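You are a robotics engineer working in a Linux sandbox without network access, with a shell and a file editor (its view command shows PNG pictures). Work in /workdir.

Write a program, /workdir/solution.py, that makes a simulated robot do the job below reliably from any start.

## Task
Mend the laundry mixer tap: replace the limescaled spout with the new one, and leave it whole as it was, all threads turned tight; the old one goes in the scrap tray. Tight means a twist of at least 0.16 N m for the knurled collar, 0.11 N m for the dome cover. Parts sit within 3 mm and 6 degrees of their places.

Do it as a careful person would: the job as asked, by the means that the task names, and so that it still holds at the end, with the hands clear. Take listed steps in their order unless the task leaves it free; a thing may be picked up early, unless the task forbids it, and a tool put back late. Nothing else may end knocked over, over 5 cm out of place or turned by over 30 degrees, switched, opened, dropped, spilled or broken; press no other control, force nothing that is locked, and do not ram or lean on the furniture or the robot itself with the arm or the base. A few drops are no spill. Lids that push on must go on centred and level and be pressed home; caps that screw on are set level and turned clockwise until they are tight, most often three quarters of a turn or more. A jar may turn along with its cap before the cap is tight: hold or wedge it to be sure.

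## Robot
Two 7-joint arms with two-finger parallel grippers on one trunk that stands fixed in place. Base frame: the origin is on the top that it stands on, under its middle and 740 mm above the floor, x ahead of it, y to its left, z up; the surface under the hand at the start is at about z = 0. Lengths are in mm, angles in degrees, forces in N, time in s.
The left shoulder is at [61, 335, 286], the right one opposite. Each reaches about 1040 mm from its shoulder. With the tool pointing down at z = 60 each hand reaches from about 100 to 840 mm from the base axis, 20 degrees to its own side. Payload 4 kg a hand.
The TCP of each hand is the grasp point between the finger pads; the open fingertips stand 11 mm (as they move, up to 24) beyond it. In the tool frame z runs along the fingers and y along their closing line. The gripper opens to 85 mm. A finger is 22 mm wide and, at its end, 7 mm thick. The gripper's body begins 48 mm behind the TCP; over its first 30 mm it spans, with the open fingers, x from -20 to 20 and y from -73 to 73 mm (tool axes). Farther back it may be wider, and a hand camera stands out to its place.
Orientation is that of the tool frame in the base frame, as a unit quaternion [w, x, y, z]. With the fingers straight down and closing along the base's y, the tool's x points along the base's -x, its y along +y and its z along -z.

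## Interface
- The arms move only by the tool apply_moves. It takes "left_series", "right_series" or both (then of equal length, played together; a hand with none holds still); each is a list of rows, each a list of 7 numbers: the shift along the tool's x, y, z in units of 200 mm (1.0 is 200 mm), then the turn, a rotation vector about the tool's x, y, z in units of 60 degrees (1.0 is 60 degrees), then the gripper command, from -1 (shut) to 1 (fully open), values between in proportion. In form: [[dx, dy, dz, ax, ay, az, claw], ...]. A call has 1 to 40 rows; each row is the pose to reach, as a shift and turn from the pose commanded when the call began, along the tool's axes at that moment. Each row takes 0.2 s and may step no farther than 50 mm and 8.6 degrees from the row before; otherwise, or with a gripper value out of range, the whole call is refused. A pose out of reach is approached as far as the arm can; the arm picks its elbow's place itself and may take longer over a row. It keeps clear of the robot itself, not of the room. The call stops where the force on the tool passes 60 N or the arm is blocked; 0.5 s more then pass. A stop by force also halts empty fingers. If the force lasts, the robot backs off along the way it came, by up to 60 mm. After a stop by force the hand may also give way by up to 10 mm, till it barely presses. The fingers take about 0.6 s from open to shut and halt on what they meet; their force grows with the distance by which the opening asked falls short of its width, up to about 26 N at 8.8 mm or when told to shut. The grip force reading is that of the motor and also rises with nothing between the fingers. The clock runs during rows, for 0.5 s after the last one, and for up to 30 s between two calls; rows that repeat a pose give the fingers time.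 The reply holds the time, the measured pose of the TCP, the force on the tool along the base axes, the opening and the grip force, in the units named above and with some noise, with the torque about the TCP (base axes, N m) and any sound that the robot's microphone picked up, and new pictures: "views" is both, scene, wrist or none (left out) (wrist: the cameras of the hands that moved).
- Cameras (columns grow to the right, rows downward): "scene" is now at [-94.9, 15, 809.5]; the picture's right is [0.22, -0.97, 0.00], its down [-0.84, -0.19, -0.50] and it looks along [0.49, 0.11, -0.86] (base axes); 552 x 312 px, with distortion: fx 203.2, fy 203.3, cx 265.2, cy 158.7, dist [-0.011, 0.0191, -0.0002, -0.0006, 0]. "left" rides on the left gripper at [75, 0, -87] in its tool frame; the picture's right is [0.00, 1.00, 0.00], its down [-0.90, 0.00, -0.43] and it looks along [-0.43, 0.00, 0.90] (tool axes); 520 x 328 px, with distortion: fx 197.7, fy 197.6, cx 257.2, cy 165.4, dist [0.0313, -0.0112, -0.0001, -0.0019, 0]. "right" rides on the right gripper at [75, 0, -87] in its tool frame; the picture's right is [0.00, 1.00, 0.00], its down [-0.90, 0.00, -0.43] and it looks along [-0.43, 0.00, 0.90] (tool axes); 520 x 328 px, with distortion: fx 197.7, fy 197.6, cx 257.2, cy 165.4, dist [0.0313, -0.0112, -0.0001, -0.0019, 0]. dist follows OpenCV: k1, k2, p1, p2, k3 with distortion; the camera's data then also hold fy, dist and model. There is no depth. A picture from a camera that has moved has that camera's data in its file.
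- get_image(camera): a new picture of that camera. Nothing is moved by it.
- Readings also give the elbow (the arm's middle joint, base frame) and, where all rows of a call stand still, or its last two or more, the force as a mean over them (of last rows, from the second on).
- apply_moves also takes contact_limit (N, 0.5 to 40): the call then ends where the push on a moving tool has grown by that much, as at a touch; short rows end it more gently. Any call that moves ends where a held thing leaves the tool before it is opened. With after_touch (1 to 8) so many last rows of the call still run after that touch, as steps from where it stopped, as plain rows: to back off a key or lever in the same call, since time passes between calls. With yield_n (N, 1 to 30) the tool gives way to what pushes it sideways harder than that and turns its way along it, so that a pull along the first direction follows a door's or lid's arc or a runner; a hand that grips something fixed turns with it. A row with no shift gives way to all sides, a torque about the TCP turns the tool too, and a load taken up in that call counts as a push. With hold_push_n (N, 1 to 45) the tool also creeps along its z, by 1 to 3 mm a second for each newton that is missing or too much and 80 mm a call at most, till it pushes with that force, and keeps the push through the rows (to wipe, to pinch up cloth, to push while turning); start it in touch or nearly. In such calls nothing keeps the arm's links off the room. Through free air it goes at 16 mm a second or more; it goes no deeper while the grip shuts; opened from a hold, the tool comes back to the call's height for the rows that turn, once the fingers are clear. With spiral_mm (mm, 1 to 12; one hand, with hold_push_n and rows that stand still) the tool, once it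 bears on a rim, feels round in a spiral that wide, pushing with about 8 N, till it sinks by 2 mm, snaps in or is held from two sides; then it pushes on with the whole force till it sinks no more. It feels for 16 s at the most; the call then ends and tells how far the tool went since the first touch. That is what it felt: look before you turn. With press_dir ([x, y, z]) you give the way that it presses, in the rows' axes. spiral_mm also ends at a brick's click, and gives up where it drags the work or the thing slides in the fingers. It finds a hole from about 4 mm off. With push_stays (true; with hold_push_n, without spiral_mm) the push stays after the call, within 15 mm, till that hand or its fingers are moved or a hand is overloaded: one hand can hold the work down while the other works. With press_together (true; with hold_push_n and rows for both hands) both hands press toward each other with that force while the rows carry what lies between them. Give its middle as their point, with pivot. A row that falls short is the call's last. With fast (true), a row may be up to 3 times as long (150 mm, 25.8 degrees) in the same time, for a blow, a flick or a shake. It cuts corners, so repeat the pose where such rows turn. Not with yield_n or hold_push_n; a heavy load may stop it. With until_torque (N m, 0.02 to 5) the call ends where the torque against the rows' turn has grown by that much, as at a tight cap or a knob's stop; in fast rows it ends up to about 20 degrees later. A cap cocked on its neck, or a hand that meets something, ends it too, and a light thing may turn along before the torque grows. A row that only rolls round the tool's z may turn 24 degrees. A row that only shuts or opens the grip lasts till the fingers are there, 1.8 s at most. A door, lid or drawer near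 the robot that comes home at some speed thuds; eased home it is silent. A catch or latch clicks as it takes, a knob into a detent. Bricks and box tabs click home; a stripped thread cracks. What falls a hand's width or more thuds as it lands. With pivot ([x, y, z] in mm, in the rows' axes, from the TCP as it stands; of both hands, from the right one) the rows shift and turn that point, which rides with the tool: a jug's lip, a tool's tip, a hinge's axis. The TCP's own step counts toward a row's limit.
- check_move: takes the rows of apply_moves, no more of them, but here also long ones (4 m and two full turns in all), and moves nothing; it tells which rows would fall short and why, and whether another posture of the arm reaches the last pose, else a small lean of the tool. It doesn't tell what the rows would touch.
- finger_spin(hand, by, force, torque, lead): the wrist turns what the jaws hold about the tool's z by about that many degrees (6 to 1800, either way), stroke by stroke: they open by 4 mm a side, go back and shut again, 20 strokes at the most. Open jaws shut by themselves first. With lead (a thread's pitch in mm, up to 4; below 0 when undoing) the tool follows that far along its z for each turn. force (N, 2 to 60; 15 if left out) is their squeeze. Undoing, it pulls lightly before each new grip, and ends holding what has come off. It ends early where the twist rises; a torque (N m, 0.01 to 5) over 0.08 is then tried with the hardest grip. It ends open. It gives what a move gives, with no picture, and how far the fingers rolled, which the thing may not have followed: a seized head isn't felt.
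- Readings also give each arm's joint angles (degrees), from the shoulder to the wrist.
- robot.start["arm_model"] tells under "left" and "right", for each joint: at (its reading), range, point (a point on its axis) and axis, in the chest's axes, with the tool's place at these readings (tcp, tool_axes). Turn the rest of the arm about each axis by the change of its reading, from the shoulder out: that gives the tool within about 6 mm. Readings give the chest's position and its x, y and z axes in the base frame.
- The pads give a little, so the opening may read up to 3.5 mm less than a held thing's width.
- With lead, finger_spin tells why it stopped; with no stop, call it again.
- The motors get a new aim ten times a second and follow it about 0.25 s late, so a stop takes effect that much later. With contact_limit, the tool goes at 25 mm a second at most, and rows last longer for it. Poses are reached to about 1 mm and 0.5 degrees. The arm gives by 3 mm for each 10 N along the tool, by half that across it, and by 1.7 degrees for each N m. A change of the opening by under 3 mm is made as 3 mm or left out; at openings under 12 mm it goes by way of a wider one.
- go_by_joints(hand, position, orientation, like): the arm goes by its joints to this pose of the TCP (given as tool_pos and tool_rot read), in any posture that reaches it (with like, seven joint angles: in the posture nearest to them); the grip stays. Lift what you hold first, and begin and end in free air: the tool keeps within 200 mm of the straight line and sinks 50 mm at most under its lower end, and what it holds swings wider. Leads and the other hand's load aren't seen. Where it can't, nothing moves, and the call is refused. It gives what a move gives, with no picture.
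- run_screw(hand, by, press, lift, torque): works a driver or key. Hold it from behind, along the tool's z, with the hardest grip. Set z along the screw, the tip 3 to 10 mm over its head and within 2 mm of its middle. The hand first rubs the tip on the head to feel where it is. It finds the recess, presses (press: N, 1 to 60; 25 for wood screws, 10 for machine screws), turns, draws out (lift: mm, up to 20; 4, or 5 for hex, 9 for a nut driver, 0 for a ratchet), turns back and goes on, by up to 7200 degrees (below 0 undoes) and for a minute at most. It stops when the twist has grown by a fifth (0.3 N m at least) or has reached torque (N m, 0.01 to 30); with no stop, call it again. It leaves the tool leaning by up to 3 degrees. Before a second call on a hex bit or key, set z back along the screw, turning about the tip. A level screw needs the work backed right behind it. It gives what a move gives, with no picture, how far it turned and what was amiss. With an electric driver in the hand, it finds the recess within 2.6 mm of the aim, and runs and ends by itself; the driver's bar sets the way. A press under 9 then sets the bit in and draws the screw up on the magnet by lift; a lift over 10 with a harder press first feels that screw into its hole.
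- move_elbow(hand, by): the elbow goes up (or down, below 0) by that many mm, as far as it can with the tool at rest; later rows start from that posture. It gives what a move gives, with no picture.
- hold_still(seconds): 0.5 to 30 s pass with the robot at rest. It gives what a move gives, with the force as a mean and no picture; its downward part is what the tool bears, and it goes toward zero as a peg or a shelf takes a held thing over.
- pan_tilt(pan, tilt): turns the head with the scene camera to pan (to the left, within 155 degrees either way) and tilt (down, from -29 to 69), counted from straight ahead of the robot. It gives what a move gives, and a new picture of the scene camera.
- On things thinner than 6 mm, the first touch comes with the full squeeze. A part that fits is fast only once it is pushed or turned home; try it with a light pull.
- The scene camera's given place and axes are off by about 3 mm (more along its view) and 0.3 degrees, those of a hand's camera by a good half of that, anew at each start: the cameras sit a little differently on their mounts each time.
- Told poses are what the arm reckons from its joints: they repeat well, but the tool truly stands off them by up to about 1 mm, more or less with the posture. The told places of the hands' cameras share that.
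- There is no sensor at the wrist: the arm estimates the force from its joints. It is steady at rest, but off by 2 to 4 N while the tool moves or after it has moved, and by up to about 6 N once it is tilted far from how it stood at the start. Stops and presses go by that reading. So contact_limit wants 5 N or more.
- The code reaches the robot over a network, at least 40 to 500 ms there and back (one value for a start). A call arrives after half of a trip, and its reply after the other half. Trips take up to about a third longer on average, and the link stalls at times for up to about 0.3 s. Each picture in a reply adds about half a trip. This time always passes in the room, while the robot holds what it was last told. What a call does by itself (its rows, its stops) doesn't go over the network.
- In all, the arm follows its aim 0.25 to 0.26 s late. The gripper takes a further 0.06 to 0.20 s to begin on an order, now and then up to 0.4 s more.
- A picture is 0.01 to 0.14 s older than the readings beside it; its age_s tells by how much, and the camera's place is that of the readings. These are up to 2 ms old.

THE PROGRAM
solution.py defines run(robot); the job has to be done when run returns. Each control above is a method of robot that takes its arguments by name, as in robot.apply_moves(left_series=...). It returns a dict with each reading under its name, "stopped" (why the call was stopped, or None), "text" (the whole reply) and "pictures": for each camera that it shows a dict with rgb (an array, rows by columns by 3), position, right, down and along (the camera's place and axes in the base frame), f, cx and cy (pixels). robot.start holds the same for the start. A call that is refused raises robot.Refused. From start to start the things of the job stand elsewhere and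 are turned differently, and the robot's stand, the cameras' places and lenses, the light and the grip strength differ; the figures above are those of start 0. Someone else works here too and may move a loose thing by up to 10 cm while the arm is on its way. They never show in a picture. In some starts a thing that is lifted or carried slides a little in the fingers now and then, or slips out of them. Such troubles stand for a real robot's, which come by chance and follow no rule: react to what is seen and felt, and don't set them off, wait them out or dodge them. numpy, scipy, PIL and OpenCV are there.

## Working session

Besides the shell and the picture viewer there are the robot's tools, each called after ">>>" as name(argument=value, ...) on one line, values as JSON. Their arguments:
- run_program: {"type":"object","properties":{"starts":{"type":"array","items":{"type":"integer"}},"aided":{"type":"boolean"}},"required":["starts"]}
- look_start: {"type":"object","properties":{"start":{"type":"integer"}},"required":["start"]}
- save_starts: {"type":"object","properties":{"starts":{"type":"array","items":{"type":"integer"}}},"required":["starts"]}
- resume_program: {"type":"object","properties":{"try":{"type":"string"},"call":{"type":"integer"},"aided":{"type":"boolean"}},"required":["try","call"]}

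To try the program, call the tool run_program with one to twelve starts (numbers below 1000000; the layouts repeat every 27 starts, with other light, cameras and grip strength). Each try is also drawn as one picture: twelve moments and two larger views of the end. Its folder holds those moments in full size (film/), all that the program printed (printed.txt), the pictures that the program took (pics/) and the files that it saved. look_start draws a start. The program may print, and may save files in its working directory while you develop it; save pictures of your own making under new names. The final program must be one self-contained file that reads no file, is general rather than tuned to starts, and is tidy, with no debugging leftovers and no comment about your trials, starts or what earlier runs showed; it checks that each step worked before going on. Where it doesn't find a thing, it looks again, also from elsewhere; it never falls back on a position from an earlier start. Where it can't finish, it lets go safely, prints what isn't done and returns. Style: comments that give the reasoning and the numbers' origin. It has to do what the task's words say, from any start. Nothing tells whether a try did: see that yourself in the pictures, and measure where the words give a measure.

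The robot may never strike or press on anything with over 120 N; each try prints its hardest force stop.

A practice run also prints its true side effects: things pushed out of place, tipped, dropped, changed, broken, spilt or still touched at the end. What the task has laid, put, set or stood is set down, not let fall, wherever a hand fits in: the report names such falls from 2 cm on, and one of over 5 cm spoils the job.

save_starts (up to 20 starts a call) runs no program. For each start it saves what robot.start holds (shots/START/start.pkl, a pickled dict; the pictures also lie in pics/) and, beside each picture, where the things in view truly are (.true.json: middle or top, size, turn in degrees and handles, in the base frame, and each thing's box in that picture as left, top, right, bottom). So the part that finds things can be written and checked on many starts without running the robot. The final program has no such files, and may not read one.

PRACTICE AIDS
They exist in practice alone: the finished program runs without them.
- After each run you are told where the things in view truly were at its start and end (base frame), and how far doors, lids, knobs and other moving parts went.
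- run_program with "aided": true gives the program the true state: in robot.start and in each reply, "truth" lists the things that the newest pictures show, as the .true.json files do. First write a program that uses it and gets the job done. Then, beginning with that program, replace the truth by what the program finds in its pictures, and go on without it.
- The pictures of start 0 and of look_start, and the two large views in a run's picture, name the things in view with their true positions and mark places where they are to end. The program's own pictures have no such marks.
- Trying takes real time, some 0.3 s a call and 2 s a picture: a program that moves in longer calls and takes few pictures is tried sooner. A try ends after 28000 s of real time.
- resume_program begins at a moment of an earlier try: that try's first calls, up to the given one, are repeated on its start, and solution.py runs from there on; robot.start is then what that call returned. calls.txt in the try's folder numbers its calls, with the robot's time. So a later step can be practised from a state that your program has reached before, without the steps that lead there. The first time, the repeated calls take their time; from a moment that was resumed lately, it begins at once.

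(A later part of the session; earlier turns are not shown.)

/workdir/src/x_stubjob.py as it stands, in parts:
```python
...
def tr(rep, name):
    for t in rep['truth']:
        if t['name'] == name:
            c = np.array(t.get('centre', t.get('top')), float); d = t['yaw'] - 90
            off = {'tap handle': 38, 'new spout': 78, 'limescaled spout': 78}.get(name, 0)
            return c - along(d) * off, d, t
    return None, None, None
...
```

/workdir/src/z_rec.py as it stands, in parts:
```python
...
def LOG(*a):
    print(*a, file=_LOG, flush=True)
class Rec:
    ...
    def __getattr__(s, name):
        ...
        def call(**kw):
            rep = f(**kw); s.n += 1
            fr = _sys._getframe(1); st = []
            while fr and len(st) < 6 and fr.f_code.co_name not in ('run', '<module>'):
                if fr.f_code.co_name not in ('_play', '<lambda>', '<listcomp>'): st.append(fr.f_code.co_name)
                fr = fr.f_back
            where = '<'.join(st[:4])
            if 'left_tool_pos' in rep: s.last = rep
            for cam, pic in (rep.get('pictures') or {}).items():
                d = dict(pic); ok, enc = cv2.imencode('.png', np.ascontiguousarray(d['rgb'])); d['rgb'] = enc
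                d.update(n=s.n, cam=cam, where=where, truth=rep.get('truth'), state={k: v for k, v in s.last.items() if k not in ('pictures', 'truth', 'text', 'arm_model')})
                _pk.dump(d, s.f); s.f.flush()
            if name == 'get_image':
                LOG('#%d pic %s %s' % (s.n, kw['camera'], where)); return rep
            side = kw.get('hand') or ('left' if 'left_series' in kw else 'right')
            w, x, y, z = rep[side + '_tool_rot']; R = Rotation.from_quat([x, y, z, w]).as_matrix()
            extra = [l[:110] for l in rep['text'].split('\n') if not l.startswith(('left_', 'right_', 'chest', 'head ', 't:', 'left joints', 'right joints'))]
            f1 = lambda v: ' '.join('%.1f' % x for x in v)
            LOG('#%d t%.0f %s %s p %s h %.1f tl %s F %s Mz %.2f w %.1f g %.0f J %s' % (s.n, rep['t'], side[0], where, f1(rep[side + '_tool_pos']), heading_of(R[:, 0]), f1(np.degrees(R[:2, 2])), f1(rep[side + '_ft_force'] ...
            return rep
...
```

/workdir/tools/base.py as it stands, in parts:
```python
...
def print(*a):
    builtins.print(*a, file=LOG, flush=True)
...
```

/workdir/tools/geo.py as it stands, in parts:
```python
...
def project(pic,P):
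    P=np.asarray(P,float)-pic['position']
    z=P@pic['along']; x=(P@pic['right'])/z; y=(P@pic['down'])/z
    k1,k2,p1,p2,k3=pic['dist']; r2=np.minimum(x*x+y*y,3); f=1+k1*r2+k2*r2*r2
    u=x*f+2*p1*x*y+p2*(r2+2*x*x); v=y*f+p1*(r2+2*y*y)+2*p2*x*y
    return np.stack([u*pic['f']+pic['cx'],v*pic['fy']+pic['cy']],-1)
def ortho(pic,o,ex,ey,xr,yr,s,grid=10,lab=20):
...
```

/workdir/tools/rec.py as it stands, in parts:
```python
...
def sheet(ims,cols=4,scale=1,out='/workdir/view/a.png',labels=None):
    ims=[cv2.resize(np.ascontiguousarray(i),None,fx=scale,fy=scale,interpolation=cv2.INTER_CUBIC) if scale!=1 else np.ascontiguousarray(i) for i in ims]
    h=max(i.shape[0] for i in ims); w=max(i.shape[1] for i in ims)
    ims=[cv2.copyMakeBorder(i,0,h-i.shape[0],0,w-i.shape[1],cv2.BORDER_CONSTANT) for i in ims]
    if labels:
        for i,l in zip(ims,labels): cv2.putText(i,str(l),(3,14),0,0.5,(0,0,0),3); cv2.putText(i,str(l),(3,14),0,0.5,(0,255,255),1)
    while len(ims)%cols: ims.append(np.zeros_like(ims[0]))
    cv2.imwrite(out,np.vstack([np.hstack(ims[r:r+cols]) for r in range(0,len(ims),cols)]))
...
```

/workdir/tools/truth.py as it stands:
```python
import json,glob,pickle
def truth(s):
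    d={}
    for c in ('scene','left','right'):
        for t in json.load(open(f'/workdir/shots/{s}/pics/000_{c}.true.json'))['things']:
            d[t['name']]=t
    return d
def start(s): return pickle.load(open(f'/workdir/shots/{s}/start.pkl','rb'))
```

```bash
cd /workdir
cat > /tmp/col.py <<'EOF'
import sys; sys.path.insert(0,'/workdir/tools')
from truth import *; from geo import *; from rec import *
def al(h): return np.array([np.cos(np.radians(h)),np.sin(np.radians(h)),0])
ims=[]
for s in range(40):
    st=start(s); t=truth(s); p=st['pictures']['scene']
    c=np.array(t['dome cover']['centre']); f=t['tap handle']['yaw']-90
    def col(P):
        uv=project(p,np.array(P)).round().astype(int); 
        try: return p['rgb'][uv[1]-1:uv[1]+2,uv[0]-1:uv[0]+2].reshape(-1,3).mean(0).round().astype(int)
        except: return None
    o=np.array([c[0],c[1],0])
    tr=np.array(t['mixer scrap']['top'])
    print(s,'plate',col(o+al(f+90)*60+[0,0,50]),'wood',col(o+al(f)*250+al(f+90)*70),col(o-al(f)*220-al(f+90)*120),'tray',col(tr))
    ims.append(ortho(p,o+[0,0,50],al(f-90),al(f),(-200,200),(-200,200),0.5,grid=0))
sheet(ims,10)
EOF
python3 /tmp/col.py
```

```text
0 plate [56 55 55] wood [122  95  67] [98 77 52] tray [93 27 25]
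1 plate [79 78 76] wood [138 108  74] [145 117  81] tray [117  41  39]
2 plate [87 89 86] wood [181 143  93] [168 140  95] tray [160  53  48]
3 plate [77 76 71] wood [153 122  81] [134 107  71] tray [136  48  42]
4 plate [65 66 64] wood [146 119  82] [124 101  69] tray [126  41  38]
5 plate [91 89 86] wood [165 133  90] [159 129  87] tray [148  53  47]
6 plate [114 109 102] wood [229 181 120] [188 149  98] tray [174  60  54]
7 plate [82 82 82] wood [163 135 100] [125 101  71] tray [133  45  42]
8 plate [71 66 60] wood [151 117  77] [120  90  56] tray [116  34  29]
9 plate [75 77 76] wood [144 118  83] [255 255 254] tray [131  49  46]
10 plate [65 63 54] wood [116  97  67] [132 106  69] tray [113  46  41]
11 plate [76 80 85] wood [151 127  94] [138 117  87] tray [132  52  52]
12 plate [85 87 88] wood [166 140 103] [136 109  78] tray [137  51  47]
13 plate [82 84 83] wood [167 141  99] [134 111  77] tray [144  51  49]
14 plate [92 92 91] wood [178 146 104] [162 134  94] tray [153  56  53]
15 plate [79 79 77] wood [66 68 76] [151 123  84] tray [147  49  45]
16 plate [67 68 62] wood [145 114  76] [126 101  67] tray [126  43  39]
17 plate [72 75 78] wood [136 116  87] [125 105  76] tray [126  49  48]
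18 plate [75 73 71] wood [62 60 63] [132 106  71] tray [109  36  33]
19 plate [72 67 63] wood [151 116  77] [132 100  64] tray [135  45  39]
20 plate [105 105 108] wood [184 151 104] [172 146 104] tray [172  61  59]
21 plate [216 202 177] wood [153 122  85] [255 255 191] tray [254 116  97]
22 plate [72 74 71] wood [143 120  84] [123 101  66] tray [124  44  39]
23 plate [75 76 75] wood [159 131  91] [134 109  75] tray [123  44  41]
24 plate [76 76 77] wood [147 118  83] [137 111  79] tray [140  49  46]
25 plate [86 86 85] wood [165 134  94] [152 124  87] tray [146  51  48]
26 plate [ 89  95 103] wood [162 140 101] [163 143 106] tray [152  58  59]
27 plate [91 89 85] wood [180 148 100] [153 122  79] tray [144  47  40]
28 plate [76 77 77] wood [127 101  70] [255 248 186] tray [110  37  37]
29 plate [79 76 72] wood [155 119  78] [145 114  76] tray [140  43  39]
30 plate [87 90 89] wood [150 127  89] [147 123  85] tray [140  55  52]
31 plate [72 70 68] wood [153 120  83] [122  97  66] tray [136  42  38]
32 plate [81 81 85] wood [156 126  91] [140 113  82] tray [135  48  47]
33 plate [74 72 68] wood [150 117  75] [134 106  69] tray [119  41  37]
34 plate [97 95 97] wood [182 149 107] [165 134  96] tray [158  56  54]
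35 plate [77 78 72] wood [169 141  95] [134 107  70] tray [123  42  36]
36 plate [86 86 86] wood [174 143 101] [148 120  84] tray [154  54  51]
37 plate [75 69 63] wood [164 139 105] [140 117  84] tray [150  67  65]
38 plate [72 69 65] wood [139 105  69] [120  93  62] tray [116  38  35]
39 plate [80 83 86] wood [147 123  92] [132 109  80] tray [125  44  43]
```

View /workdir/view/a.png

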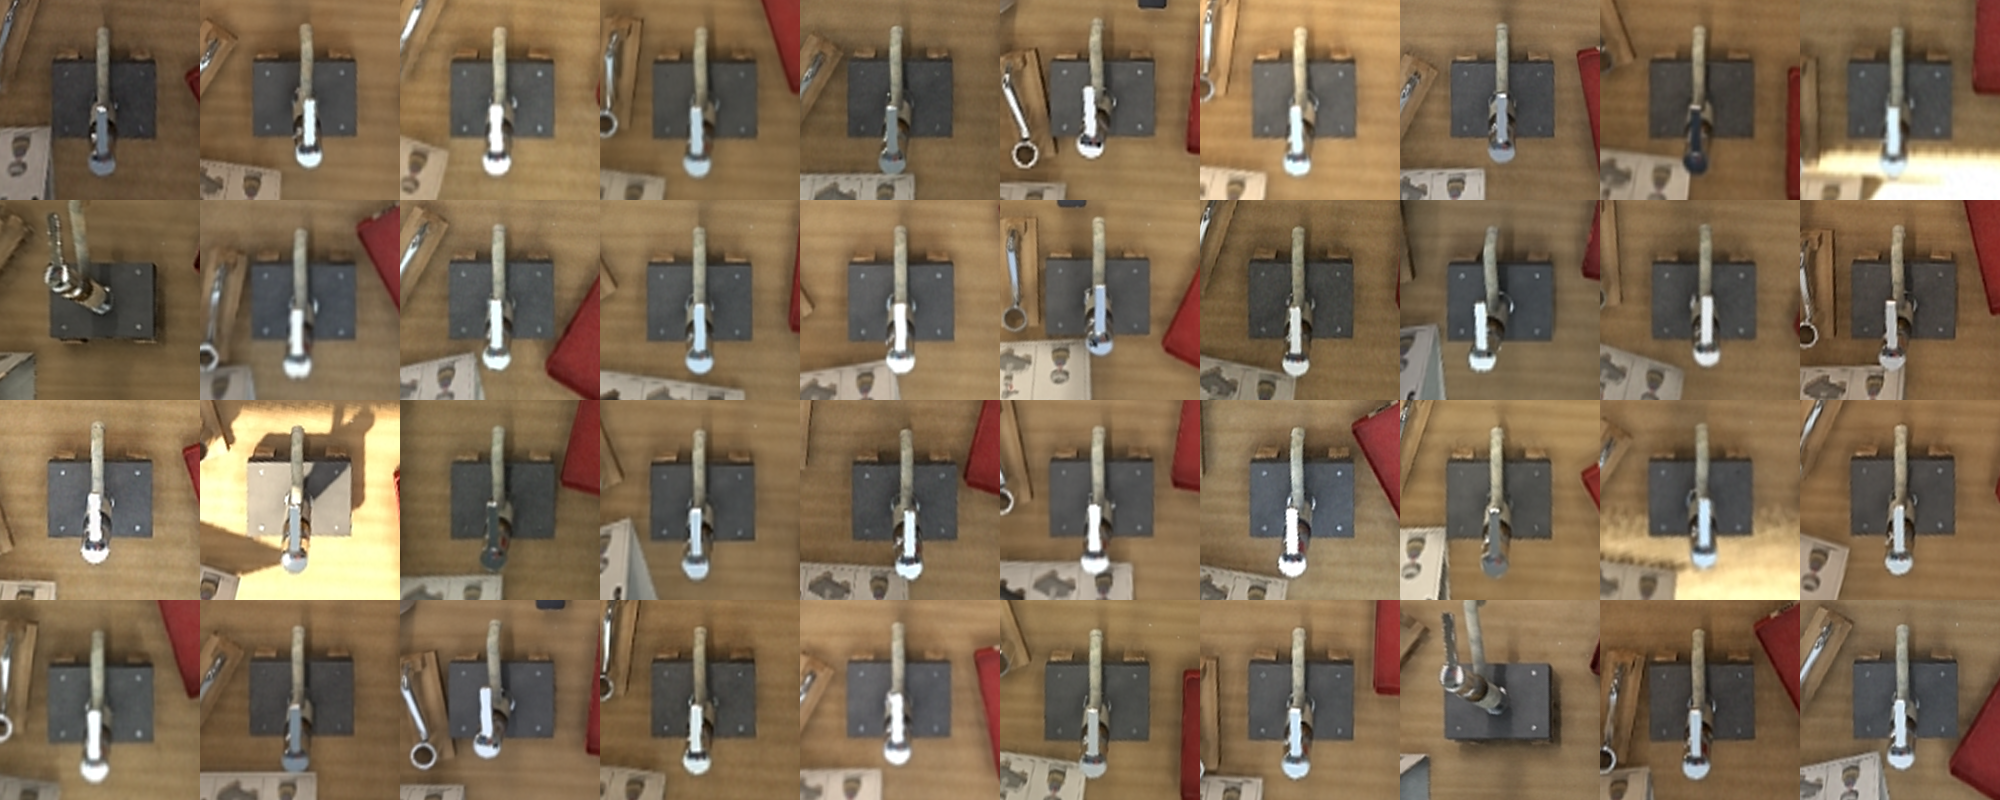

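```bash
cd /workdir && cat > src/a_head.py <<'EOF'
from dataclasses import dataclass

import cv2
import numpy as np
from scipy.spatial.transform import Rotation

UP = np.array([0.0, 0.0, 1.0])
PITCH = 1.3
STEM_TOP = 189.0
CLEAR_Z = 250.0
PLATE_TOP = 50.0
SLEEVE_ON_TAP = 78.5
SLEEVE_ON_STAND = 20.0
TUBE_GRIP = np.array([65.0, 0.0, 40.5])
TUBE_AXIS = np.array([0.956, 0.0, 0.292])
TUBE_WIDTH = 21.0
RESTING_PITCH = 11.0


class Trouble(Exception):
    pass


class Dropped(Trouble):
    pass


def wrap(angle):
    return (angle + 180.0) % 360.0 - 180.0


def along(heading):
    a = np.radians(heading)
    return np.array([np.cos(a), np.sin(a), 0.0])


def heading_of(v):
    return float(np.degrees(np.arctan2(v[1], v[0])))


def at(xy, z):
    return np.array([xy[0], xy[1], z], float)


def turned(rotvec):
    return Rotation.from_rotvec(rotvec, degrees=True).as_matrix()


def rotvec_of(R):
    return Rotation.from_matrix(R).as_rotvec(degrees=True)


def tip_length(opening):
    return np.sqrt(57.15 ** 2 - (opening / 2 - 5.3) ** 2) - 32.2


@dataclass
class Pose:
    p: np.ndarray
    R: np.ndarray

    @staticmethod
    def level(p, heading=0.0):
        return Pose(np.asarray(p, float), turned(heading * UP))

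    def __matmul__(self, other):
        return Pose(self.p + self.R @ other.p, self.R @ other.R)

    def inverse(self):
        return Pose(-self.R.T @ self.p, self.R.T)

    def place(self, points):
        return self.p + np.asarray(points, float) @ self.R.T

    def raised_to(self, z):
        return Pose(at(self.p, z), self.R)

    def shifted(self, by):
        return Pose(self.p + by, self.R)

    @property
    def heading(self):
        return heading_of(self.R[:, 0])

    @property
    def tilt(self):
        return float(np.degrees(np.arccos(np.clip(self.R[2, 2], -1, 1))))


def tool_axes(heading, lean=(0, 0, 0)):
    x = along(heading)
    return np.column_stack([x, np.cross(-UP, x), -UP]) @ turned(lean)


def heading_and_lean(R):
    axis = np.cross(-UP, R[:, 2])
    size = np.linalg.norm(axis)
    lean = axis / max(size, 1e-9) * np.degrees(np.arctan2(size, -R[2, 2]))
    upright = turned(-lean) @ R
    return heading_of(upright[:, 0]), upright.T @ lean


def hand(p, heading):
    return Pose(np.asarray(p, float), tool_axes(heading))


@dataclass
class Part:
    name: str
    width: float
    height: float
    seat: float
    margin: float
    turns: int = 0

    @property
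    def grip_z(self):
        return self.margin + tip_length(self.width)


HANDLE = Part("handle", 45.0, 28.0, 171.0, 4.0)
DOME = Part("dome cover", 48.0, 18.0, 151.0, 2.0, turns=2)
COLLAR = Part("collar", 47.0, 12.0, 139.0, 1.5, turns=3)
RING = Part("glide ring", 50.0, 8.0, 130.5, 1.2)
PARTS = (HANDLE, DOME, COLLAR, RING)


EOF
cat > src/c_arm.py <<'EOF'
class Arm:
    def __init__(self, robot, side):
        self.robot, self.side = robot, side
        self.sign = 1 if side == "left" else -1
        self.shoulder = np.array([61.0, 335.0 * self.sign, 286.0])
        self.read(robot.start)
        self.holding = False
        self.claw = min(1.0, self.opening / 42.5 - 1)
        self.heading = self.bearing(self.pos) - self.sign * self.joints[6]
        self.adopt()

    def read(self, reply):
        def get(key):
            return np.array(reply[f"{self.side}_{key}"], float)

        w, x, y, z = get("tool_rot")
        self.R = Rotation.from_quat([x, y, z, w]).as_matrix()
        self.pos, self.force, self.moment = get("tool_pos"), get("ft_force"), get("moment")
        self.joints, self.opening, self.text = get("joint angles"), float(get("opening")), reply["text"]

    def adopt(self):
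        self.aim = self.pos.copy()
        heading, self.lean = heading_and_lean(self.R)
        self.heading += wrap(heading - self.heading)

    @property
    def pose(self):
        return Pose(self.pos, self.R)

    def bearing(self, p):
        return heading_of(p - self.shoulder)

    def unwound(self, pose):
        heading, lean = heading_and_lean(pose.R)
        bearing = self.bearing(pose.p)
        return pose.p, bearing + wrap(heading - bearing), lean

    def strain(self, pose):
        span = np.linalg.norm(pose.p - 310 * pose.R[:, 2] - self.shoulder)
        if not 256 < span < 715:
            return np.inf
        return abs(span - 480) / 240 + abs(self.unwound(pose)[1] - self.bearing(pose.p)) / 180

    def reaches(self, route):
        if not all(np.isfinite(self.strain(pose)) for pose in route):
            return False
        stations = [(self.aim, self.heading, self.lean)]
        for pose in route:
            last, goal = stations[-1], self.unwound(pose)
            n = int(abs(goal[1] - last[1]) // 60) + 1
            stations += [self._between(last, goal, k / n) for k in range(1, n + 1)]
        try:
            reply = self.robot.check_move(**self._rows(stations[1:]))
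        except self.robot.Refused:
            return False
        return "fall short" not in reply["text"]

    @staticmethod
    def _between(a, b, share):
        return tuple(u + share * (v - u) for u, v in zip(a, b))

    def _rows(self, stations):
        back = tool_axes(self.heading, self.lean).T
        rows = [[*(back @ (p - self.aim) / 200), *(rotvec_of(back @ tool_axes(heading, lean)) / 60), self.claw]
                for p, heading, lean in stations]
        return {self.side + "_series": rows}

    def _play(self, stations, **options):
        reply = self.robot.apply_moves(**self._rows(stations), **options)
        self.read(reply)
        start, (self.aim, self.heading, self.lean) = self.aim, stations[-1]
        stop = reply["stopped"] or ("out of reach" if "out of reach" in self.text else None)
        way = self.aim - start
        if stop and "on the row's line" in self.text and way @ way > 0.01:
            self.aim = start + way * ((self.pos - start) @ way) / (way @ way)
        elif stop:
            self.adopt()
        if self.holding and (self.opening < self.holding - 5 or "left the" in self.text):
            self.holding = False
            raise Dropped("it slipped out of the fingers")
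        return stop

    def move(self, p=None, heading=None, lean=None, step=35.0, turn=8.0, **options):
        start = (self.aim, self.heading, self.lean)
        goal = tuple(old if new is None else new for old, new in zip(start, (p, heading, lean)))
        angle = abs(goal[1] - self.heading) + np.linalg.norm(goal[2] - self.lean)
        n = max(1, int(np.ceil(max(np.linalg.norm(goal[0] - self.aim) / step, angle / turn))))
        speeds = np.r_[0.3, 0.7, np.ones(n - 1), 0.7, 0.3] if step > 15 and n > 1 else np.ones(n)
        stations = [self._between(start, goal, share) for share in np.cumsum(speeds) / speeds.sum()]
        per_call = int(min(40, 170 * n / max(angle, 1.0)))
        for k in range(0, len(stations), per_call):
            stop = self._play(stations[k:k + per_call], **options)
            if stop:
                return stop
        return None

    def go(self, pose):
        stop = self.move(*self.unwound(pose))
        if stop:
            raise Trouble(f"the {self.side} arm did not arrive: {stop}")
        self.aim = self.aim + 0.15 * (self.pos - self.aim)

    def rise(self, z):
        if self.aim[2] < z - 1 and self.move(at(self.aim, z)):
            raise Trouble(f"the {self.side} arm could not rise")

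    def lift_elbow(self):
        if abs(self.joints[2]) > 45:
            self.read(self.robot.move_elbow(hand=self.side, by=250))

    def travel(self, pose, z=CLEAR_Z):
        self.rise(z)
        self.lift_elbow()
        self.go(pose.raised_to(max(z, pose.p[2])))
        self.lift_elbow()
        if pose.p[2] < z - 1:
            self.go(pose)

    def line_up(self, pose):
        p, heading, lean = self.unwound(pose)
        heading = self.heading + wrap(heading - self.heading)
        self.move(p + 8 * UP, heading, lean, step=12)
        for above in (4.0, 0.0):
            self.move(p + above * UP - at(self.pos - self.aim, 0), step=12)

    def feel(self, z, limit=6.0, step=1.5):
        return self.move(at(self.aim, z), step=step, contact_limit=limit)

    def jaws(self, opening):
        self.holding = False
        self.claw = float(np.clip(opening / 42.5 - 1, -1, 1))
        self._play([(self.aim, self.heading, self.lean)])

    def grasp(self, width):
        self.jaws(0)
        self.holding = width if abs(self.opening - width) < 3.5 else False
        return bool(self.holding)


EOF
cat > src/d_job.py <<'EOF'
@dataclass
class Block:
    pose: Pose
    back: float
    front: float
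    half_width: float
    top: float

    def distance(self, points):
        local = (points - self.pose.p) @ self.pose.R
        dx = np.maximum(np.maximum(self.back - local[..., 0], local[..., 0] - self.front), 0)
        return np.hypot(dx, np.maximum(abs(local[..., 1]) - self.half_width, 0))


def room_for_hand(blocks, points, heading, opening):
    discs = [(0, 0, 45, 60), (75, 0, 30, 60)]
    for side in (-1, 1):
        discs += [(0, side * (opening / 2 + 4), 12, -25), (0, side * (opening / 2 + 15), 14, 10),
                  (0, side * 53, 22, 35)]
    room = np.full(points.shape[:-1], 100.0)
    for x, y, radius, underside in discs:
        centres = points + tool_axes(heading) @ [x, y, 0]
        for block in blocks:
            below = points[..., 2] + underside < block.top + 5
            room = np.where(below, np.minimum(room, block.distance(centres) - radius), room)
    return room


def footprint(part, pose):
    if part is HANDLE:
        return Block(pose, -23, 98, 23, pose.p[2] + 40)
    return Block(pose, -25, 25, 25, pose.p[2] + part.height)


def tube_grip(roll):
    R = tool_axes(180) @ turned(roll * TUBE_AXIS)
    return Pose(TUBE_GRIP - 9 * R[:, 2], R)


ROLLS = (0, 6, -6, 12, -12, 18, -18, 24, -24)


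class Job:
    def __init__(self, robot):
        self.robot = robot
        self.arms = [Arm(robot, "left"), Arm(robot, "right")]
        self.eyes = Eyes(robot)
        self.arm = None
        self.taps = {}
        self.laid = {}
        self.tap = self.tray = self.stand = None

    # ---- finding the way about

    def park(self, arm):
        place = np.array([300.0, 440.0 * arm.sign, 420.0])
        arm.travel(hand(place, arm.bearing(place)), z=max(arm.aim[2], 330))

    def use(self, arm):
        if self.arm not in (None, arm):
            self.park(self.arm)
        self.arm = arm
        if arm.side not in self.taps:
            self.taps[arm.side] = self.calibrate(arm)
        self.tap = self.taps[arm.side]
        return arm

    def calibrate(self, arm):
        views = []
        for turn, z in ((-135, 380), (-45, 290), (45, 380), (135, 290)):
            heading = arm.bearing(self.tap.p) + turn
            arm.go(hand(at(self.tap.p, z) - 45 * along(heading), heading))
            views.append(self.eyes.look(arm))
        self.sights = views
        return self.eyes.calibrate(arm, views, self.tap)

    def survey(self):
        for arm in self.arms:
            self.park(arm)
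        self.tap, self.tray, self.stand = self.eyes.survey()

    def blocks(self, without=None):
        return [Block(self.tap, -75, 75, 100, PLATE_TOP), Block(self.tap, -25, 182, 25, 210),
                Block(self.tray, -135, 135, 80, 28), Block(self.stand, -45, 182, 40, 25),
                Block(self.stand, -25, 182, 20, 100),
                *(footprint(part, pose) for part in PARTS
                  if part is not without and (pose := self.laid.get(part.name)))]

    def choose_spots(self, arm):
        steps = np.arange(-400, 401, 10.0)
        points = self.tap.place(np.stack(np.meshgrid(steps, steps, [0.0]), -1).reshape(-1, 3))
        other = next(a for a in self.arms if a is not arm)
        own = np.linalg.norm((points - arm.shoulder)[:, :2], axis=1)
        points = points[(own > 290) & (own < 640) & (np.linalg.norm(points, axis=1) > 200)
                        & (np.linalg.norm((points - other.shoulder)[:, :2], axis=1) > 260)]
        points = points[self.eyes.bare_table(points) > 50]
        blocks, spots, cost = self.blocks(), {}, 0.0
        for part in PARTS:
            room = np.min([room_for_hand(blocks, points + part.grip_z * UP, heading, 70)
                           for heading in range(0, 360, 45)], axis=0)
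            options = []
            for heading in range(0, 360, 30) if part is HANDLE else (0,):
                fits = room > 15
                if part is HANDLE:
                    tips = points + 85 * along(heading)
                    fits &= np.min([b.distance(tips) for b in blocks], axis=0) > 45
                    fits &= self.eyes.bare_table(tips) > 35
                for p in points[fits]:
                    turn = abs(wrap(heading + 180 - arm.bearing(p))) if part is HANDLE else 0
                    options.append((np.linalg.norm(p - self.tap.p) + 0.3 * turn + 1000 * (turn > 110), p, heading))
            if not options:
                return np.inf, None
            distance, p, heading = min(options, key=lambda option: option[0])
            spots[part.name] = Pose.level(p, heading)
            blocks.append(footprint(part, spots[part.name]))
            cost += distance
        return cost, spots

    # ---- the small parts

    def over_tap(self, z, heading):
        return hand(at(self.tap.p, z), heading)

    def reach_down(self, pose, lead=20.0):
        self.arm.line_up(pose.shifted(lead * UP))
        return not self.arm.feel(pose.p[2], step=4)

    def unscrew(self, part):
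        arm = self.arm
        start, z = arm.heading, arm.aim[2]
        for stroke in range(1, 3 * part.turns + 7):
            if arm.move(at(arm.aim, z + stroke * PITCH / 3), start + 120, turn=12, step=10):
                raise Trouble(f"the {part.name} would not turn")
            if stroke >= 3 * part.turns - 1:
                low = arm.pos[2]
                arm.move(arm.aim + 2.5 * UP)
                if arm.pos[2] - low > 1.5:
                    return
                arm.move(arm.aim - 2.5 * UP)
            arm.jaws(part.width + 14)
            arm.move(heading=start, turn=12, step=10)
            arm.lift_elbow()
            if not arm.grasp(part.width):
                raise Trouble(f"lost hold of the {part.name}")
        raise Trouble(f"the {part.name} did not come free")

    def take_off(self, part):
        arm = self.arm
        heading = self.tap.heading + 180 if part is HANDLE else arm.bearing(self.tap.p) - 60 * bool(part.turns)
        grip = self.over_tap(part.seat + part.grip_z, heading)
        arm.travel(grip.raised_to(CLEAR_Z))
        arm.jaws(part.width + 18)
        if not (self.reach_down(grip) and arm.grasp(part.width)):
            raise Trouble(f"could not take hold of the {part.name}")
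        if part.turns:
            self.unscrew(part)
        if part is HANDLE:
            arm.move(arm.aim + 12 * UP, step=1)
        if arm.move(at(arm.aim, STEM_TOP + part.grip_z + 20), step=4, contact_limit=12):
            raise Trouble(f"the {part.name} stuck on the tap")

    def lay_down(self, part, spot):
        arm = self.arm
        held = self.eyes.held(arm, part)
        heading = spot.heading + 180 if part is HANDLE else arm.bearing(spot.p)
        arm.travel(hand(at(spot.p, part.grip_z + 25), heading), z=STEM_TOP + part.grip_z + 20)
        held = self.eyes.held(arm, part)
        if not arm.feel(part.grip_z - 6):
            raise Trouble(f"the {part.name} did not touch the table")
        arm.jaws(part.width + 18)
        arm.rise(100)
        self.laid[part.name] = self.eyes.part(arm, part, spot)

    def locate(self, part):
        arm, pose = self.arm, self.laid[part.name]
        heading = arm.bearing(pose.p)
        arm.travel(hand(at(pose.p, 230) - 45 * along(heading), heading), z=230)
        return self.eyes.part(arm, part, pose)

    def pick_up(self, part):
        arm = self.arm
        arm.jaws(part.width + 22)
        for _ in range(4):
            pose = self.locate(part)
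            p = pose.p + part.grip_z * UP
            headings = [pose.heading, pose.heading + 180] if part is HANDLE else arm.bearing(p) + np.arange(-90, 91, 15)
            heading = max(headings, key=lambda h: min(room_for_hand(self.blocks(part), p, h, 70), 20)
                          - arm.strain(hand(p, h)))
            arm.travel(hand(p + 60 * UP, heading), z=230)
            seen = self.laid[part.name] = self.eyes.part(arm, part, pose)
            if np.linalg.norm(seen.p - pose.p) > 15:
                continue
            if part is HANDLE:
                heading += wrap(seen.heading - pose.heading)
            if self.reach_down(hand(seen.p + part.grip_z * UP, heading)) and arm.grasp(part.width):
                return
            arm.jaws(part.width + 22)
        raise Trouble(f"could not pick up the {part.name}")

    def put_on(self, part):
        arm = self.arm
        high = STEM_TOP + part.grip_z + 20
        arm.rise(100)
        held = self.eyes.held(arm, part)
        heading = arm.bearing(self.tap.p) + 60 * bool(part.turns)
        if part is HANDLE:
            heading = self.tap.heading + held.heading
        arm.travel(self.over_tap(high, heading), z=high)
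        held = self.eyes.held(arm, part)
        goal = self.over_tap(STEM_TOP + held.p[2] + 3, heading)
        arm.line_up(goal.shifted(-at(goal.R @ held.p, 0)))
        arm.feel(part.seat + held.p[2] - 4, step=2)
        LOG('SEAT', part.name, round(arm.pos[2] - held.p[2] - part.seat, 1))
        self.eyes.held(arm, part)
        arm.jaws(part.width + 14)
        del self.laid[part.name]

    def tighten(self, part):
        arm = self.arm
        start = arm.heading
        for stroke in range(3 * part.turns + 7):
            z = part.seat + part.grip_z + max(0.0, (part.turns - stroke / 3) * PITCH)
            arm.move(at(self.tap.p, z), start, turn=12, step=10)
            arm.lift_elbow()
            if not arm.grasp(part.width):
                raise Trouble(f"lost hold of the {part.name}")
            stop = arm.move(at(self.tap.p, z - PITCH / 3), start - 120, turn=12, step=10, until_torque=0.3)
            if stop:
                for _ in range(4):
                    LOG('TIGHT', part.name, stroke, arm.moment[2], arm.opening, round(arm.pose.heading, 1))
                    if arm.moment[2] > 0.5:
                        break
                    arm.move(heading=arm.heading - 2.5)
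            tight = stop and arm.moment[2] > 0.35
            arm.jaws(part.width + 14)
            if tight:
                return
        raise Trouble(f"the {part.name} did not get tight")

    def press_home(self):
        arm = self.arm
        arm.rise(CLEAR_Z)
        arm.jaws(0)
        arm.line_up(self.over_tap(235, arm.heading))
        arm.feel(215)
        for _ in range(14):
            arm.move(arm.aim - 1.5 * UP)
            if "snap" in arm.text or arm.force[2] > 40:
                break
        LOG('SNAP', arm.force, arm.pos, "snap" in arm.text)
        arm.rise(300)
        arm.jaws(85)

    # ---- the spouts

    def plan_spout(self, source, goals):
        options = []
        for arm in self.arms:
            for roll in ROLLS:
                for goal in goals:
                    ends = source @ tube_grip(roll), goal @ tube_grip(roll)
                    route = [ends[0].raised_to(260), ends[0], ends[0].raised_to(260), ends[1].raised_to(260), ends[1]]
                    cost = max(arm.strain(pose) for pose in route) + abs(roll) / 12
                    options.append((cost, arm, roll, goal, route))
        for cost, arm, roll, goal, route in sorted(options, key=lambda option: option[0]):
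            if np.isfinite(cost):
                if self.arm not in (None, arm):
                    self.park(self.arm)
                    self.arm = None
                if arm.reaches(route):
                    LOG('PLAN', arm.side, roll, round(cost, 2), goal.p, goal.heading)
                    return self.use(arm), tube_grip(roll), goal
        raise Trouble("neither arm reaches")

    def in_tray(self):
        rest = Pose(np.array([-78.0, 0.0, 9.0]), turned([0, RESTING_PITCH, 0]))
        return [self.tray @ Pose.level([0, 0, 0], end) @ rest for end in (0, 180)]

    def scrap_old_spout(self):
        arm, grip, goal = self.plan_spout(self.tap.raised_to(SLEEVE_ON_TAP), self.in_tray())
        pose = self.tap.raised_to(SLEEVE_ON_TAP) @ grip
        arm.travel(pose.raised_to(CLEAR_Z))
        arm.jaws(50)
        if not (self.reach_down(pose, 35) and arm.grasp(TUBE_WIDTH)):
            raise Trouble("could not take hold of the old spout")
        if arm.move(at(arm.aim, 245), step=5, contact_limit=14):
            raise Trouble("the old spout stuck on the tap")
        arm.rise(260)
        held = self.eyes.held_spout(arm, grip, 'limescaled spout')
        arm.travel((goal @ held.inverse()).raised_to(260), z=260)
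        self.tray = self.eyes.tray(arm, self.tray)
        goal = min(self.in_tray(), key=lambda g: abs(wrap(g.heading - goal.heading)))
        held = self.eyes.held_spout(arm, grip, 'limescaled spout')
        pose = goal @ held.inverse()
        arm.travel(pose.shifted(30 * UP), z=260)
        arm.feel(pose.p[2] - 20, limit=7)
        LOG('TRAYZ', round(arm.pos[2] - pose.p[2], 1))
        arm.jaws(45)
        arm.rise(CLEAR_Z)
        self.eyes.look(arm)

    def fit_new_spout(self):
        arm, grip, _ = self.plan_spout(self.stand, [self.tap.raised_to(SLEEVE_ON_TAP)])
        arm.travel((self.stand @ grip).raised_to(260))
        arm.jaws(50)
        for z in (260, 150):
            arm.go((self.stand @ grip).raised_to(z))
            self.stand = self.eyes.new_spout(arm, self.stand)
        if not (self.reach_down(self.stand @ grip, 35) and arm.grasp(TUBE_WIDTH)):
            raise Trouble("could not take hold of the new spout")
        arm.move(arm.aim + 50 * UP, step=5)
        self.eyes.held_spout(arm, grip, 'new spout')
        seat = self.tap.raised_to(SLEEVE_ON_TAP)
        arm.travel((seat @ grip).raised_to(260), z=260)
        held = self.eyes.held_spout(arm, grip, 'new spout')
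        arm.line_up(seat.raised_to(STEM_TOP - 10) @ held.inverse())
        home = (seat @ held.inverse()).p[2]
        if not arm.feel(home + 12, step=3):
            arm.feel(home - 6)
        LOG('SEAT spout', round(arm.pos[2] - home, 1))
        self.eyes.held_spout(arm, grip, 'new spout')
        arm.jaws(45)
        arm.rise(CLEAR_Z)
        self.eyes.look(arm)

    def do(self):
        self.survey()
        (_, spots), worker = min(((self.choose_spots(arm), arm) for arm in self.arms), key=lambda o: o[0][0])
        LOG('SPOTS', worker.side, {k: (np.round(v.p[:2]), round(v.heading)) for k, v in spots.items()})
        self.use(worker)
        for part in PARTS:
            try:
                self.take_off(part)
                self.lay_down(part, spots[part.name])
            except Dropped:
                self.eyes.after_drop(self, part)
        self.scrap_old_spout()
        self.fit_new_spout()
        self.use(worker)
        for part in PARTS[::-1]:
            while part.name in self.laid:
                try:
                    self.pick_up(part)
                    self.put_on(part)
                except Dropped:
                    self.eyes.after_drop(self, part)
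            if part.turns:
                self.tighten(part)
            if part is HANDLE:
                self.press_home()
            worker.rise(CLEAR_Z)
            self.eyes.look(worker)
        self.park(worker)


EOF
cat > src/x_truth.py <<'EOF'
NAMES = {'handle': 'tap handle', 'dome cover': 'dome cover', 'collar': 'knurled collar', 'glide ring': 'glide ring'}
def true_pose(rep, name):
    for t in rep['truth']:
        if t['name'] == name:
            c = np.array(t.get('centre', t.get('top')), float); d = t['yaw'] - 90
            off = {'tap handle': (38, 0, 19.5), 'new spout': (78, 0, 39), 'limescaled spout': (78, 0, 39), 'dome cover': (0, 0, 9), 'knurled collar': (0, 0, 6), 'glide ring': (0, 0, 4)}.get(name, (0, 0, 4))
            R = turned(d * UP)
            if 'spout' in name or 'handle' in name: R = R @ turned([0, t['tilt'], 0])
            P = Pose(c - R @ off, R); P.info = t
            return P
class Eyes:
    def __init__(s, robot): s.robot = robot
    def look(s, arm): return s.robot.get_image(camera=arm.side)
    def survey(s):
        s.robot.get_image(camera='scene'); r = s.robot.start
        s.tap = Pose(at(true_pose(r, 'dome cover').p, 0), true_pose(r, 'tap handle').R)
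        return s.tap, true_pose(r, 'mixer scrap'), true_pose(r, 'new spout').raised_to(20)
    def calibrate(s, arm, views, tap): return tap
    def bare_table(s, pts):
        u = (pts - s.tap.p) @ s.tap.R
        return np.where((u[:, 0] < 400) & ((u[:, 0] > -20) | (u[:, 1] < -40)), 100, 0)
    def held(s, arm, part):
        P = true_pose(s.look(arm), NAMES[part.name])
        h = arm.pose.inverse() @ P
        LOG('HELD', part.name, np.round(h.p - [0, 0, part.grip_z], 1), 'tilt', P.info['tilt'], 'yaw', round(h.heading, 1), 'w', arm.opening)
        return h
    def held_spout(s, arm, grip, name):
        P = true_pose(s.look(arm), name)
        h = arm.pose.inverse() @ P
        d = grip @ h
        LOG('HELD', name, np.round(d.p, 1), 'tilt', P.info['tilt'], 'rot', np.round(rotvec_of(d.R), 1), 'w', arm.opening)
        return h
    def part(s, arm, part, near):
        P = true_pose(s.look(arm), NAMES[part.name])
        if P is None: P = true_pose(s.robot.get_image(camera='scene'), NAMES[part.name])
        if P is None: raise Trouble('not seen ' + part.name)
        LOG('PART', part.name, np.round(P.p - near.p, 1), P.info['tilt'])
        if P.info['tilt'] > 15: raise Trouble('tipped ' + str(P.info))
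        return P
    def tray(s, arm, near):
        s.robot.get_image(camera='scene')
        P = true_pose(s.look(arm), 'mixer scrap') or near
        LOG('TRAY', np.round(P.p - near.p, 1), round(P.heading - near.heading)); return P
    def new_spout(s, arm, near):
        P = true_pose(s.look(arm), 'new spout')
        LOG('NEW', np.round(P.p - near.p, 1), round(P.heading - near.heading)); return P
    def after_drop(s, job, part):
        arm = job.arm; where = arm.pos.copy()
        s.look(arm); s.robot.hold_still(seconds=2); arm.jaws(85); arm.rise(300); r = s.look(arm)
        P = true_pose(r, NAMES[part.name]) or true_pose(s.robot.get_image(camera='scene'), NAMES[part.name])
        LOG('DROP', part.name, 'from', np.round(where), 'to', P and P.info); print('DROP', part.name, 'from', np.round(where), 'to', P and P.info)
        if P is None or P.p[2] > 60: raise Trouble('dropped for good')
        job.laid[part.name] = P
def run(robot):
    robot = Rec(robot)
    try: Job(robot).do()
    except Trouble as e:
        LOG('TROUBLE', repr(e)); print('TROUBLE', repr(e))
        robot.hold_still(seconds=2)
        for c in ('scene', 'left', 'right'): rep = robot.get_image(camera=c); LOG([(t['name'], t.get('centre'), t['yaw'], t.get('tilt')) for t in rep['truth']])
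EOF
python3 - <<'EOF'
import re
s=open('/workdir/src/z_rec.py').read()
s=s.replace("""            side = kw.get('hand')""","""            if name == 'check_move':
                LOG('#%d check %s' % (s.n, rep['text'][:300])); return rep
            side = kw.get('hand')""").replace("l[:110]","l[:200]")
open('/workdir/src/z_rec.py','w').write(s)
EOF
cat src/a_head.py src/c_arm.py src/d_job.py src/z_rec.py src/x_truth.py > solution.py
cat > /tmp/spots.py <<'EOF'
import sys,os,time; sys.path.insert(0,'/workdir/tools'); os.chdir('/tmp')
from truth import *
exec(open('/workdir/solution.py').read())
class Rb:
    def get_image(s,**k): pass
for n in range(27):
    r=Rb(); r.start=start(n); r.start['truth']=list(truth(n).values())
    j=Job(r); j.tap,j.tray,j.stand=j.eyes.survey(); t=time.time()
    (c,spots),w=min(((j.choose_spots(a),a) for a in j.arms),key=lambda o:o[0][0])
    for a in j.arms: a.reaches=lambda route: True
    j.use=lambda a:a
    out=[]
    for src,goals in ((j.tap.raised_to(78.5),j.in_tray()),(j.stand,[j.tap.raised_to(78.5)])):
        try:
            a,g,goal=j.plan_spout(src,goals); out.append((a.side,round(180-g.tilt)))
        except Trouble: out.append('X')
    print(n,w.side,round(c),[(int(v.p[0]),int(v.p[1])) for v in spots.values()],round(spots['handle'].heading),out,round(time.time()-t,1))
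EOF
python3 /tmp/spots.py; grep -h "leaves\|left the\|slip" runs/*/log.txt | head -3
```

```text
0 left 969 [(580, 50), (310, 170), (650, 130), (650, 230)] 120 [('left', 0), ('left', 0)] 0.2
1 left 990 [(530, 100), (500, 280), (600, 180), (650, 100)] 120 [('left', 0), ('left', 0)] 0.2
2 left 889 [(580, 0), (280, 99), (520, 170), (640, 100)] 120 [('right', 0), ('left', 0)] 0.2
3 left 949 [(580, 0), (490, 160), (640, 100), (590, 180)] 120 [('right', 0), ('right', 0)] 0.2
4 left 818 [(580, 0), (450, 130), (280, 99), (530, 180)] 120 [('right', 0), ('right', 0)] 0.2
5 left 1032 [(430, -49), (500, 30), (550, -49), (480, 130)] 120 [('right', 0), ('right', 0)] 0.2
6 left 895 [(580, 0), (320, 120), (199, 79), (640, 100)] 120 [('left', 0), ('right', 0)] 0.2
7 left 1071 [(480, 50), (550, 130), (600, 50), (580, 230)] 120 [('left', 0), ('right', 0)] 0.1
8 right 946 [(580, 0), (310, 120), (209, 89), (300, 220)] 120 [('left', 0), ('left', 0)] 0.2
9 left 949 [(580, 0), (490, 160), (640, 100), (590, 180)] 120 [('right', 0), ('right', 0)] 0.2
10 right 1196 [(325, -113), (558, -21), (466, -127), (558, -120)] -60 [('left', 0), ('left', 0)] 0.2
11 left 1087 [(580, 0), (640, 100), (590, 180), (560, 280)] 120 [('right', 0), ('right', 0)] 0.2
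12 left 1123 [(270, 120), (590, 0), (640, 80), (590, 280)] 120 [('left', 0), ('right', 0)] 0.2
13 left 1046 [(530, 50), (600, 130), (520, 220), (620, 230)] 120 [('right', 0), ('left', 0)] 0.2
14 left 858 [(530, 50), (370, 180), (460, 220), (600, 130)] 120 [('left', 0), ('right', 0)] 0.2
15 left 1151 [(430, 90), (560, 100), (510, 250), (590, 200)] 60 [('left', 0), ('left', 0)] 0.1
16 left 907 [(580, 0), (260, 99), (530, 170), (640, 100)] 120 [('right', 0), ('right', 0)] 0.2
17 left 897 [(530, -99), (410, 40), (500, 80), (590, 0)] 120 [('right', 0), ('right', 17)] 0.2
18 left 1002 [(480, 100), (550, 180), (500, 260), (600, 100)] 120 [('left', 0), ('left', 0)] 0.1
19 left 984 [(530, -49), (470, 120), (600, 30), (570, 130)] 120 [('right', 0), ('right', 0)] 0.2
20 left 1062 [(480, 0), (550, 80), (600, 0), (570, 180)] 120 [('right', 0), ('right', 0)] 0.2
21 left 895 [(580, 0), (320, 120), (199, 79), (640, 100)] 120 [('left', 0), ('left', 0)] 0.2
22 left 939 [(530, -49), (450, 110), (600, 30), (550, 110)] 120 [('right', 0), ('right', 0)] 0.2
23 left 844 [(580, 0), (370, 130), (270, 99), (650, 90)] 120 [('left', 0), ('right', 0)] 0.2
24 left 944 [(580, 100), (500, 260), (650, 180), (600, 260)] 120 [('left', 0), ('left', 0)] 0.2
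25 left 949 [(580, 0), (490, 160), (640, 100), (590, 180)] 120 [('right', 0), ('right', 0)] 0.2
26 left 1136 [(580, -29), (640, 70), (590, 150), (550, 250)] 120 [('right', 0), ('right', 11)] 0.2
r go t598 p 289.8 238.6 111.2 F 0.0 1.7 -1.4 M -0.26 -0.27 0.00 w 0.0 g 20.2 yaw -117.1 tilt -0.1 0.4 J7 -23 stopped in row 3 (right hand): the held thing left the tool; the commanded pose is now the measured one
#235 t370 r move<job p 251.9 -270.7 99.7 h 17.9 tl -0.2 -0.0 F 1.1 1.5 -0.6 Mz -0.08 w 0.0 g 32 J -40 44 -88 145 60 53 -76 stopped in row 2 (right hand): the held thing left the tool; the commanded pose is now the measured one
```

```bash
cd /workdir && sed -i 's/(u\[:, 1\] < -40))/(u[:, 1] < -110))/' src/x_truth.py && sed -i 's/"left the" in self.text/"left the tool" in self.text/' src/c_arm.py && cat src/a_head.py src/c_arm.py src/d_job.py src/z_rec.py src/x_truth.py > solution.py && python3 /tmp/spots.py | cut -c1-90 | head -30
```

```text
0 left 1112 [(570, 120), (310, 170), (620, 210), (700, 320)] 150 [('left', 0), ('left', 0)
1 left 1106 [(510, 180), (620, 170), (540, 280), (640, 270)] 150 [('left', 0), ('left', 0)
2 left 1046 [(560, 80), (280, 99), (590, 180), (570, 280)] 150 [('right', 0), ('left', 0)]
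3 left 1106 [(560, 80), (459, 230), (590, 180), (550, 270)] 150 [('right', 0), ('right', 0
4 left 972 [(560, 80), (280, 99), (510, 220), (610, 170)] 150 [('right', 0), ('right', 0)]
5 left 1288 [(450, 20), (560, 20), (550, 130), (490, 210)] 90 [('right', 0), ('right', 0)]
6 left 935 [(560, 80), (320, 120), (199, 79), (610, 170)] 150 [('left', 0), ('right', 0)] 
7 left 1309 [(510, 140), (620, 120), (570, 230), (670, 200)] 180 [('left', 0), ('right', 0
8 right 1143 [(310, 120), (179, 99), (430, -350), (350, -400)] -120 [('left', 0), ('left',
9 left 1130 [(560, 80), (510, 220), (610, 170), (590, 270)] 150 [('right', 0), ('right', 0
10 right 1196 [(325, -113), (558, -21), (466, -127), (558, -120)] -60 [('left', 0), ('left
11 left 1192 [(570, 70), (600, 170), (560, 260), (680, 220)] 150 [('right', 0), ('right', 
12 left 1269 [(270, 120), (630, 70), (580, 270), (680, 200)] 120 [('left', 0), ('right', 0
13 left 1175 [(510, 130), (620, 120), (620, 220), (540, 310)] 90 [('right', 0), ('left', 0
14 left 889 [(370, 180), (510, 130), (470, 220), (610, 120)] 180 [('left', 0), ('right', 0
15 left 1375 [(460, 170), (580, 160), (540, 330), (620, 250)] 60 [('left', 0), ('left', 0)
16 left 991 [(570, 70), (260, 99), (550, 200), (640, 150)] 150 [('right', 0), ('right', 0)
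17 right 1071 [(470, 20), (560, -29), (429, 130), (380, -500)] 180 [('right', 0), ('right'
18 left 1219 [(470, 170), (580, 170), (570, 280), (660, 220)] 90 [('left', 0), ('left', 0)
19 left 1110 [(510, 30), (620, 30), (580, 120), (469, 210)] 120 [('right', 0), ('right', 0
20 left 1178 [(470, 70), (580, 70), (550, 170), (660, 120)] 150 [('right', 0), ('right', 0
21 right 1129 [(320, 120), (189, 99), (430, -350), (350, -400)] -120 [('left', 0), ('left'
22 left 1049 [(510, 30), (620, 30), (460, 170), (560, 120)] 150 [('right', 0), ('right', 0
23 right 1082 [(370, 130), (199, 79), (290, 199), (420, -400)] -150 [('left', 0), ('right'
24 left 1047 [(560, 180), (670, 170), (510, 320), (610, 270)] 150 [('left', 0), ('left', 0
25 left 1130 [(560, 80), (510, 220), (610, 170), (590, 270)] 150 [('right', 0), ('right', 
26 left 1206 [(580, 20), (610, 120), (560, 200), (660, 200)] 150 [('right', 0), ('right', 
```

>>> run_program(starts=[17,10], aided=true)

```text
start 17: the program ran to its end; ended at 675 s after 380 calls; force stops 0; side effects: none; picture: runs/019_start17/film.png
truly, at the start (base frame, mm): new spout middle [227.0, -397.0, 59.0], turned -80.0 degrees; glide ring middle [369.0, -150.0, 134.0], turned -90.0 degrees; knurled collar middle [370.0, -150.0, 145.0], turned -90.0 degrees; dome cover middle [370.0, -150.0, 160.0], turned -90.0 degrees; tap handle middle [332.0, -150.0, 190.0], turned -90.0 degrees; limescaled spout middle [291.0, -150.0, 117.0], turned -90.0 degrees; mixer scrap top [216.0, 121.0, 4.0], turned -103.0 degrees; leaflet middle [559.0, -488.0, 133.0], turned -84.0 degrees; spout stand middle [237.0, -395.0, 24.0], turned -80.0 degrees
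truly, at the end (base frame, mm): new spout middle [292.0, -147.0, 118.0], turned -93.0 degrees; glide ring middle [371.0, -150.0, 135.0], turned -93.0 degrees; knurled collar middle [370.0, -150.0, 145.0], turned 8.0 degrees; dome cover middle [370.0, -150.0, 160.0], turned -89.0 degrees; tap handle middle [332.0, -150.0, 190.0], turned -90.0 degrees; limescaled spout middle [211.0, 123.0, 31.0], turned -103.0 degrees; mixer scrap top [216.0, 121.0, 4.0], turned -103.0 degrees; spout stand middle [237.0, -395.0, 24.0], turned -80.0 degrees; leaflet middle [559.0, -488.0, 133.0], turned -84.0 degrees

start 10: the program ran to its end; ended at 819 s after 414 calls; force stops 0; side effects: none; picture: runs/019_start10/film.png
truly, at the start (base frame, mm): new spout middle [559.0, 226.0, 59.0], turned 8.0 degrees; glide ring middle [305.0, 120.0, 134.0], turned 45.0 degrees; knurled collar middle [304.0, 120.0, 145.0], turned 45.0 degrees; dome cover middle [304.0, 120.0, 160.0], turned 45.0 degrees; tap handle middle [331.0, 93.0, 190.0], turned 45.0 degrees; limescaled spout middle [360.0, 65.0, 117.0], turned 45.0 degrees; mixer scrap top [211.0, -211.0, 4.0], turned 25.0 degrees
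truly, at the end (base frame, mm): new spout middle [357.0, 63.0, 118.0], turned 42.0 degrees; glide ring middle [304.0, 121.0, 135.0], turned 12.0 degrees; knurled collar middle [304.0, 120.0, 145.0], turned 178.0 degrees; dome cover middle [304.0, 120.0, 160.0], turned 47.0 degrees; tap handle middle [331.0, 94.0, 190.0], turned 46.0 degrees; limescaled spout middle [208.0, -207.0, 31.0], turned -155.0 degrees; mixer scrap top [211.0, -211.0, 4.0], turned 25.0 degrees; leaflet middle [431.0, 526.0, 133.0], turned 45.0 degrees
```

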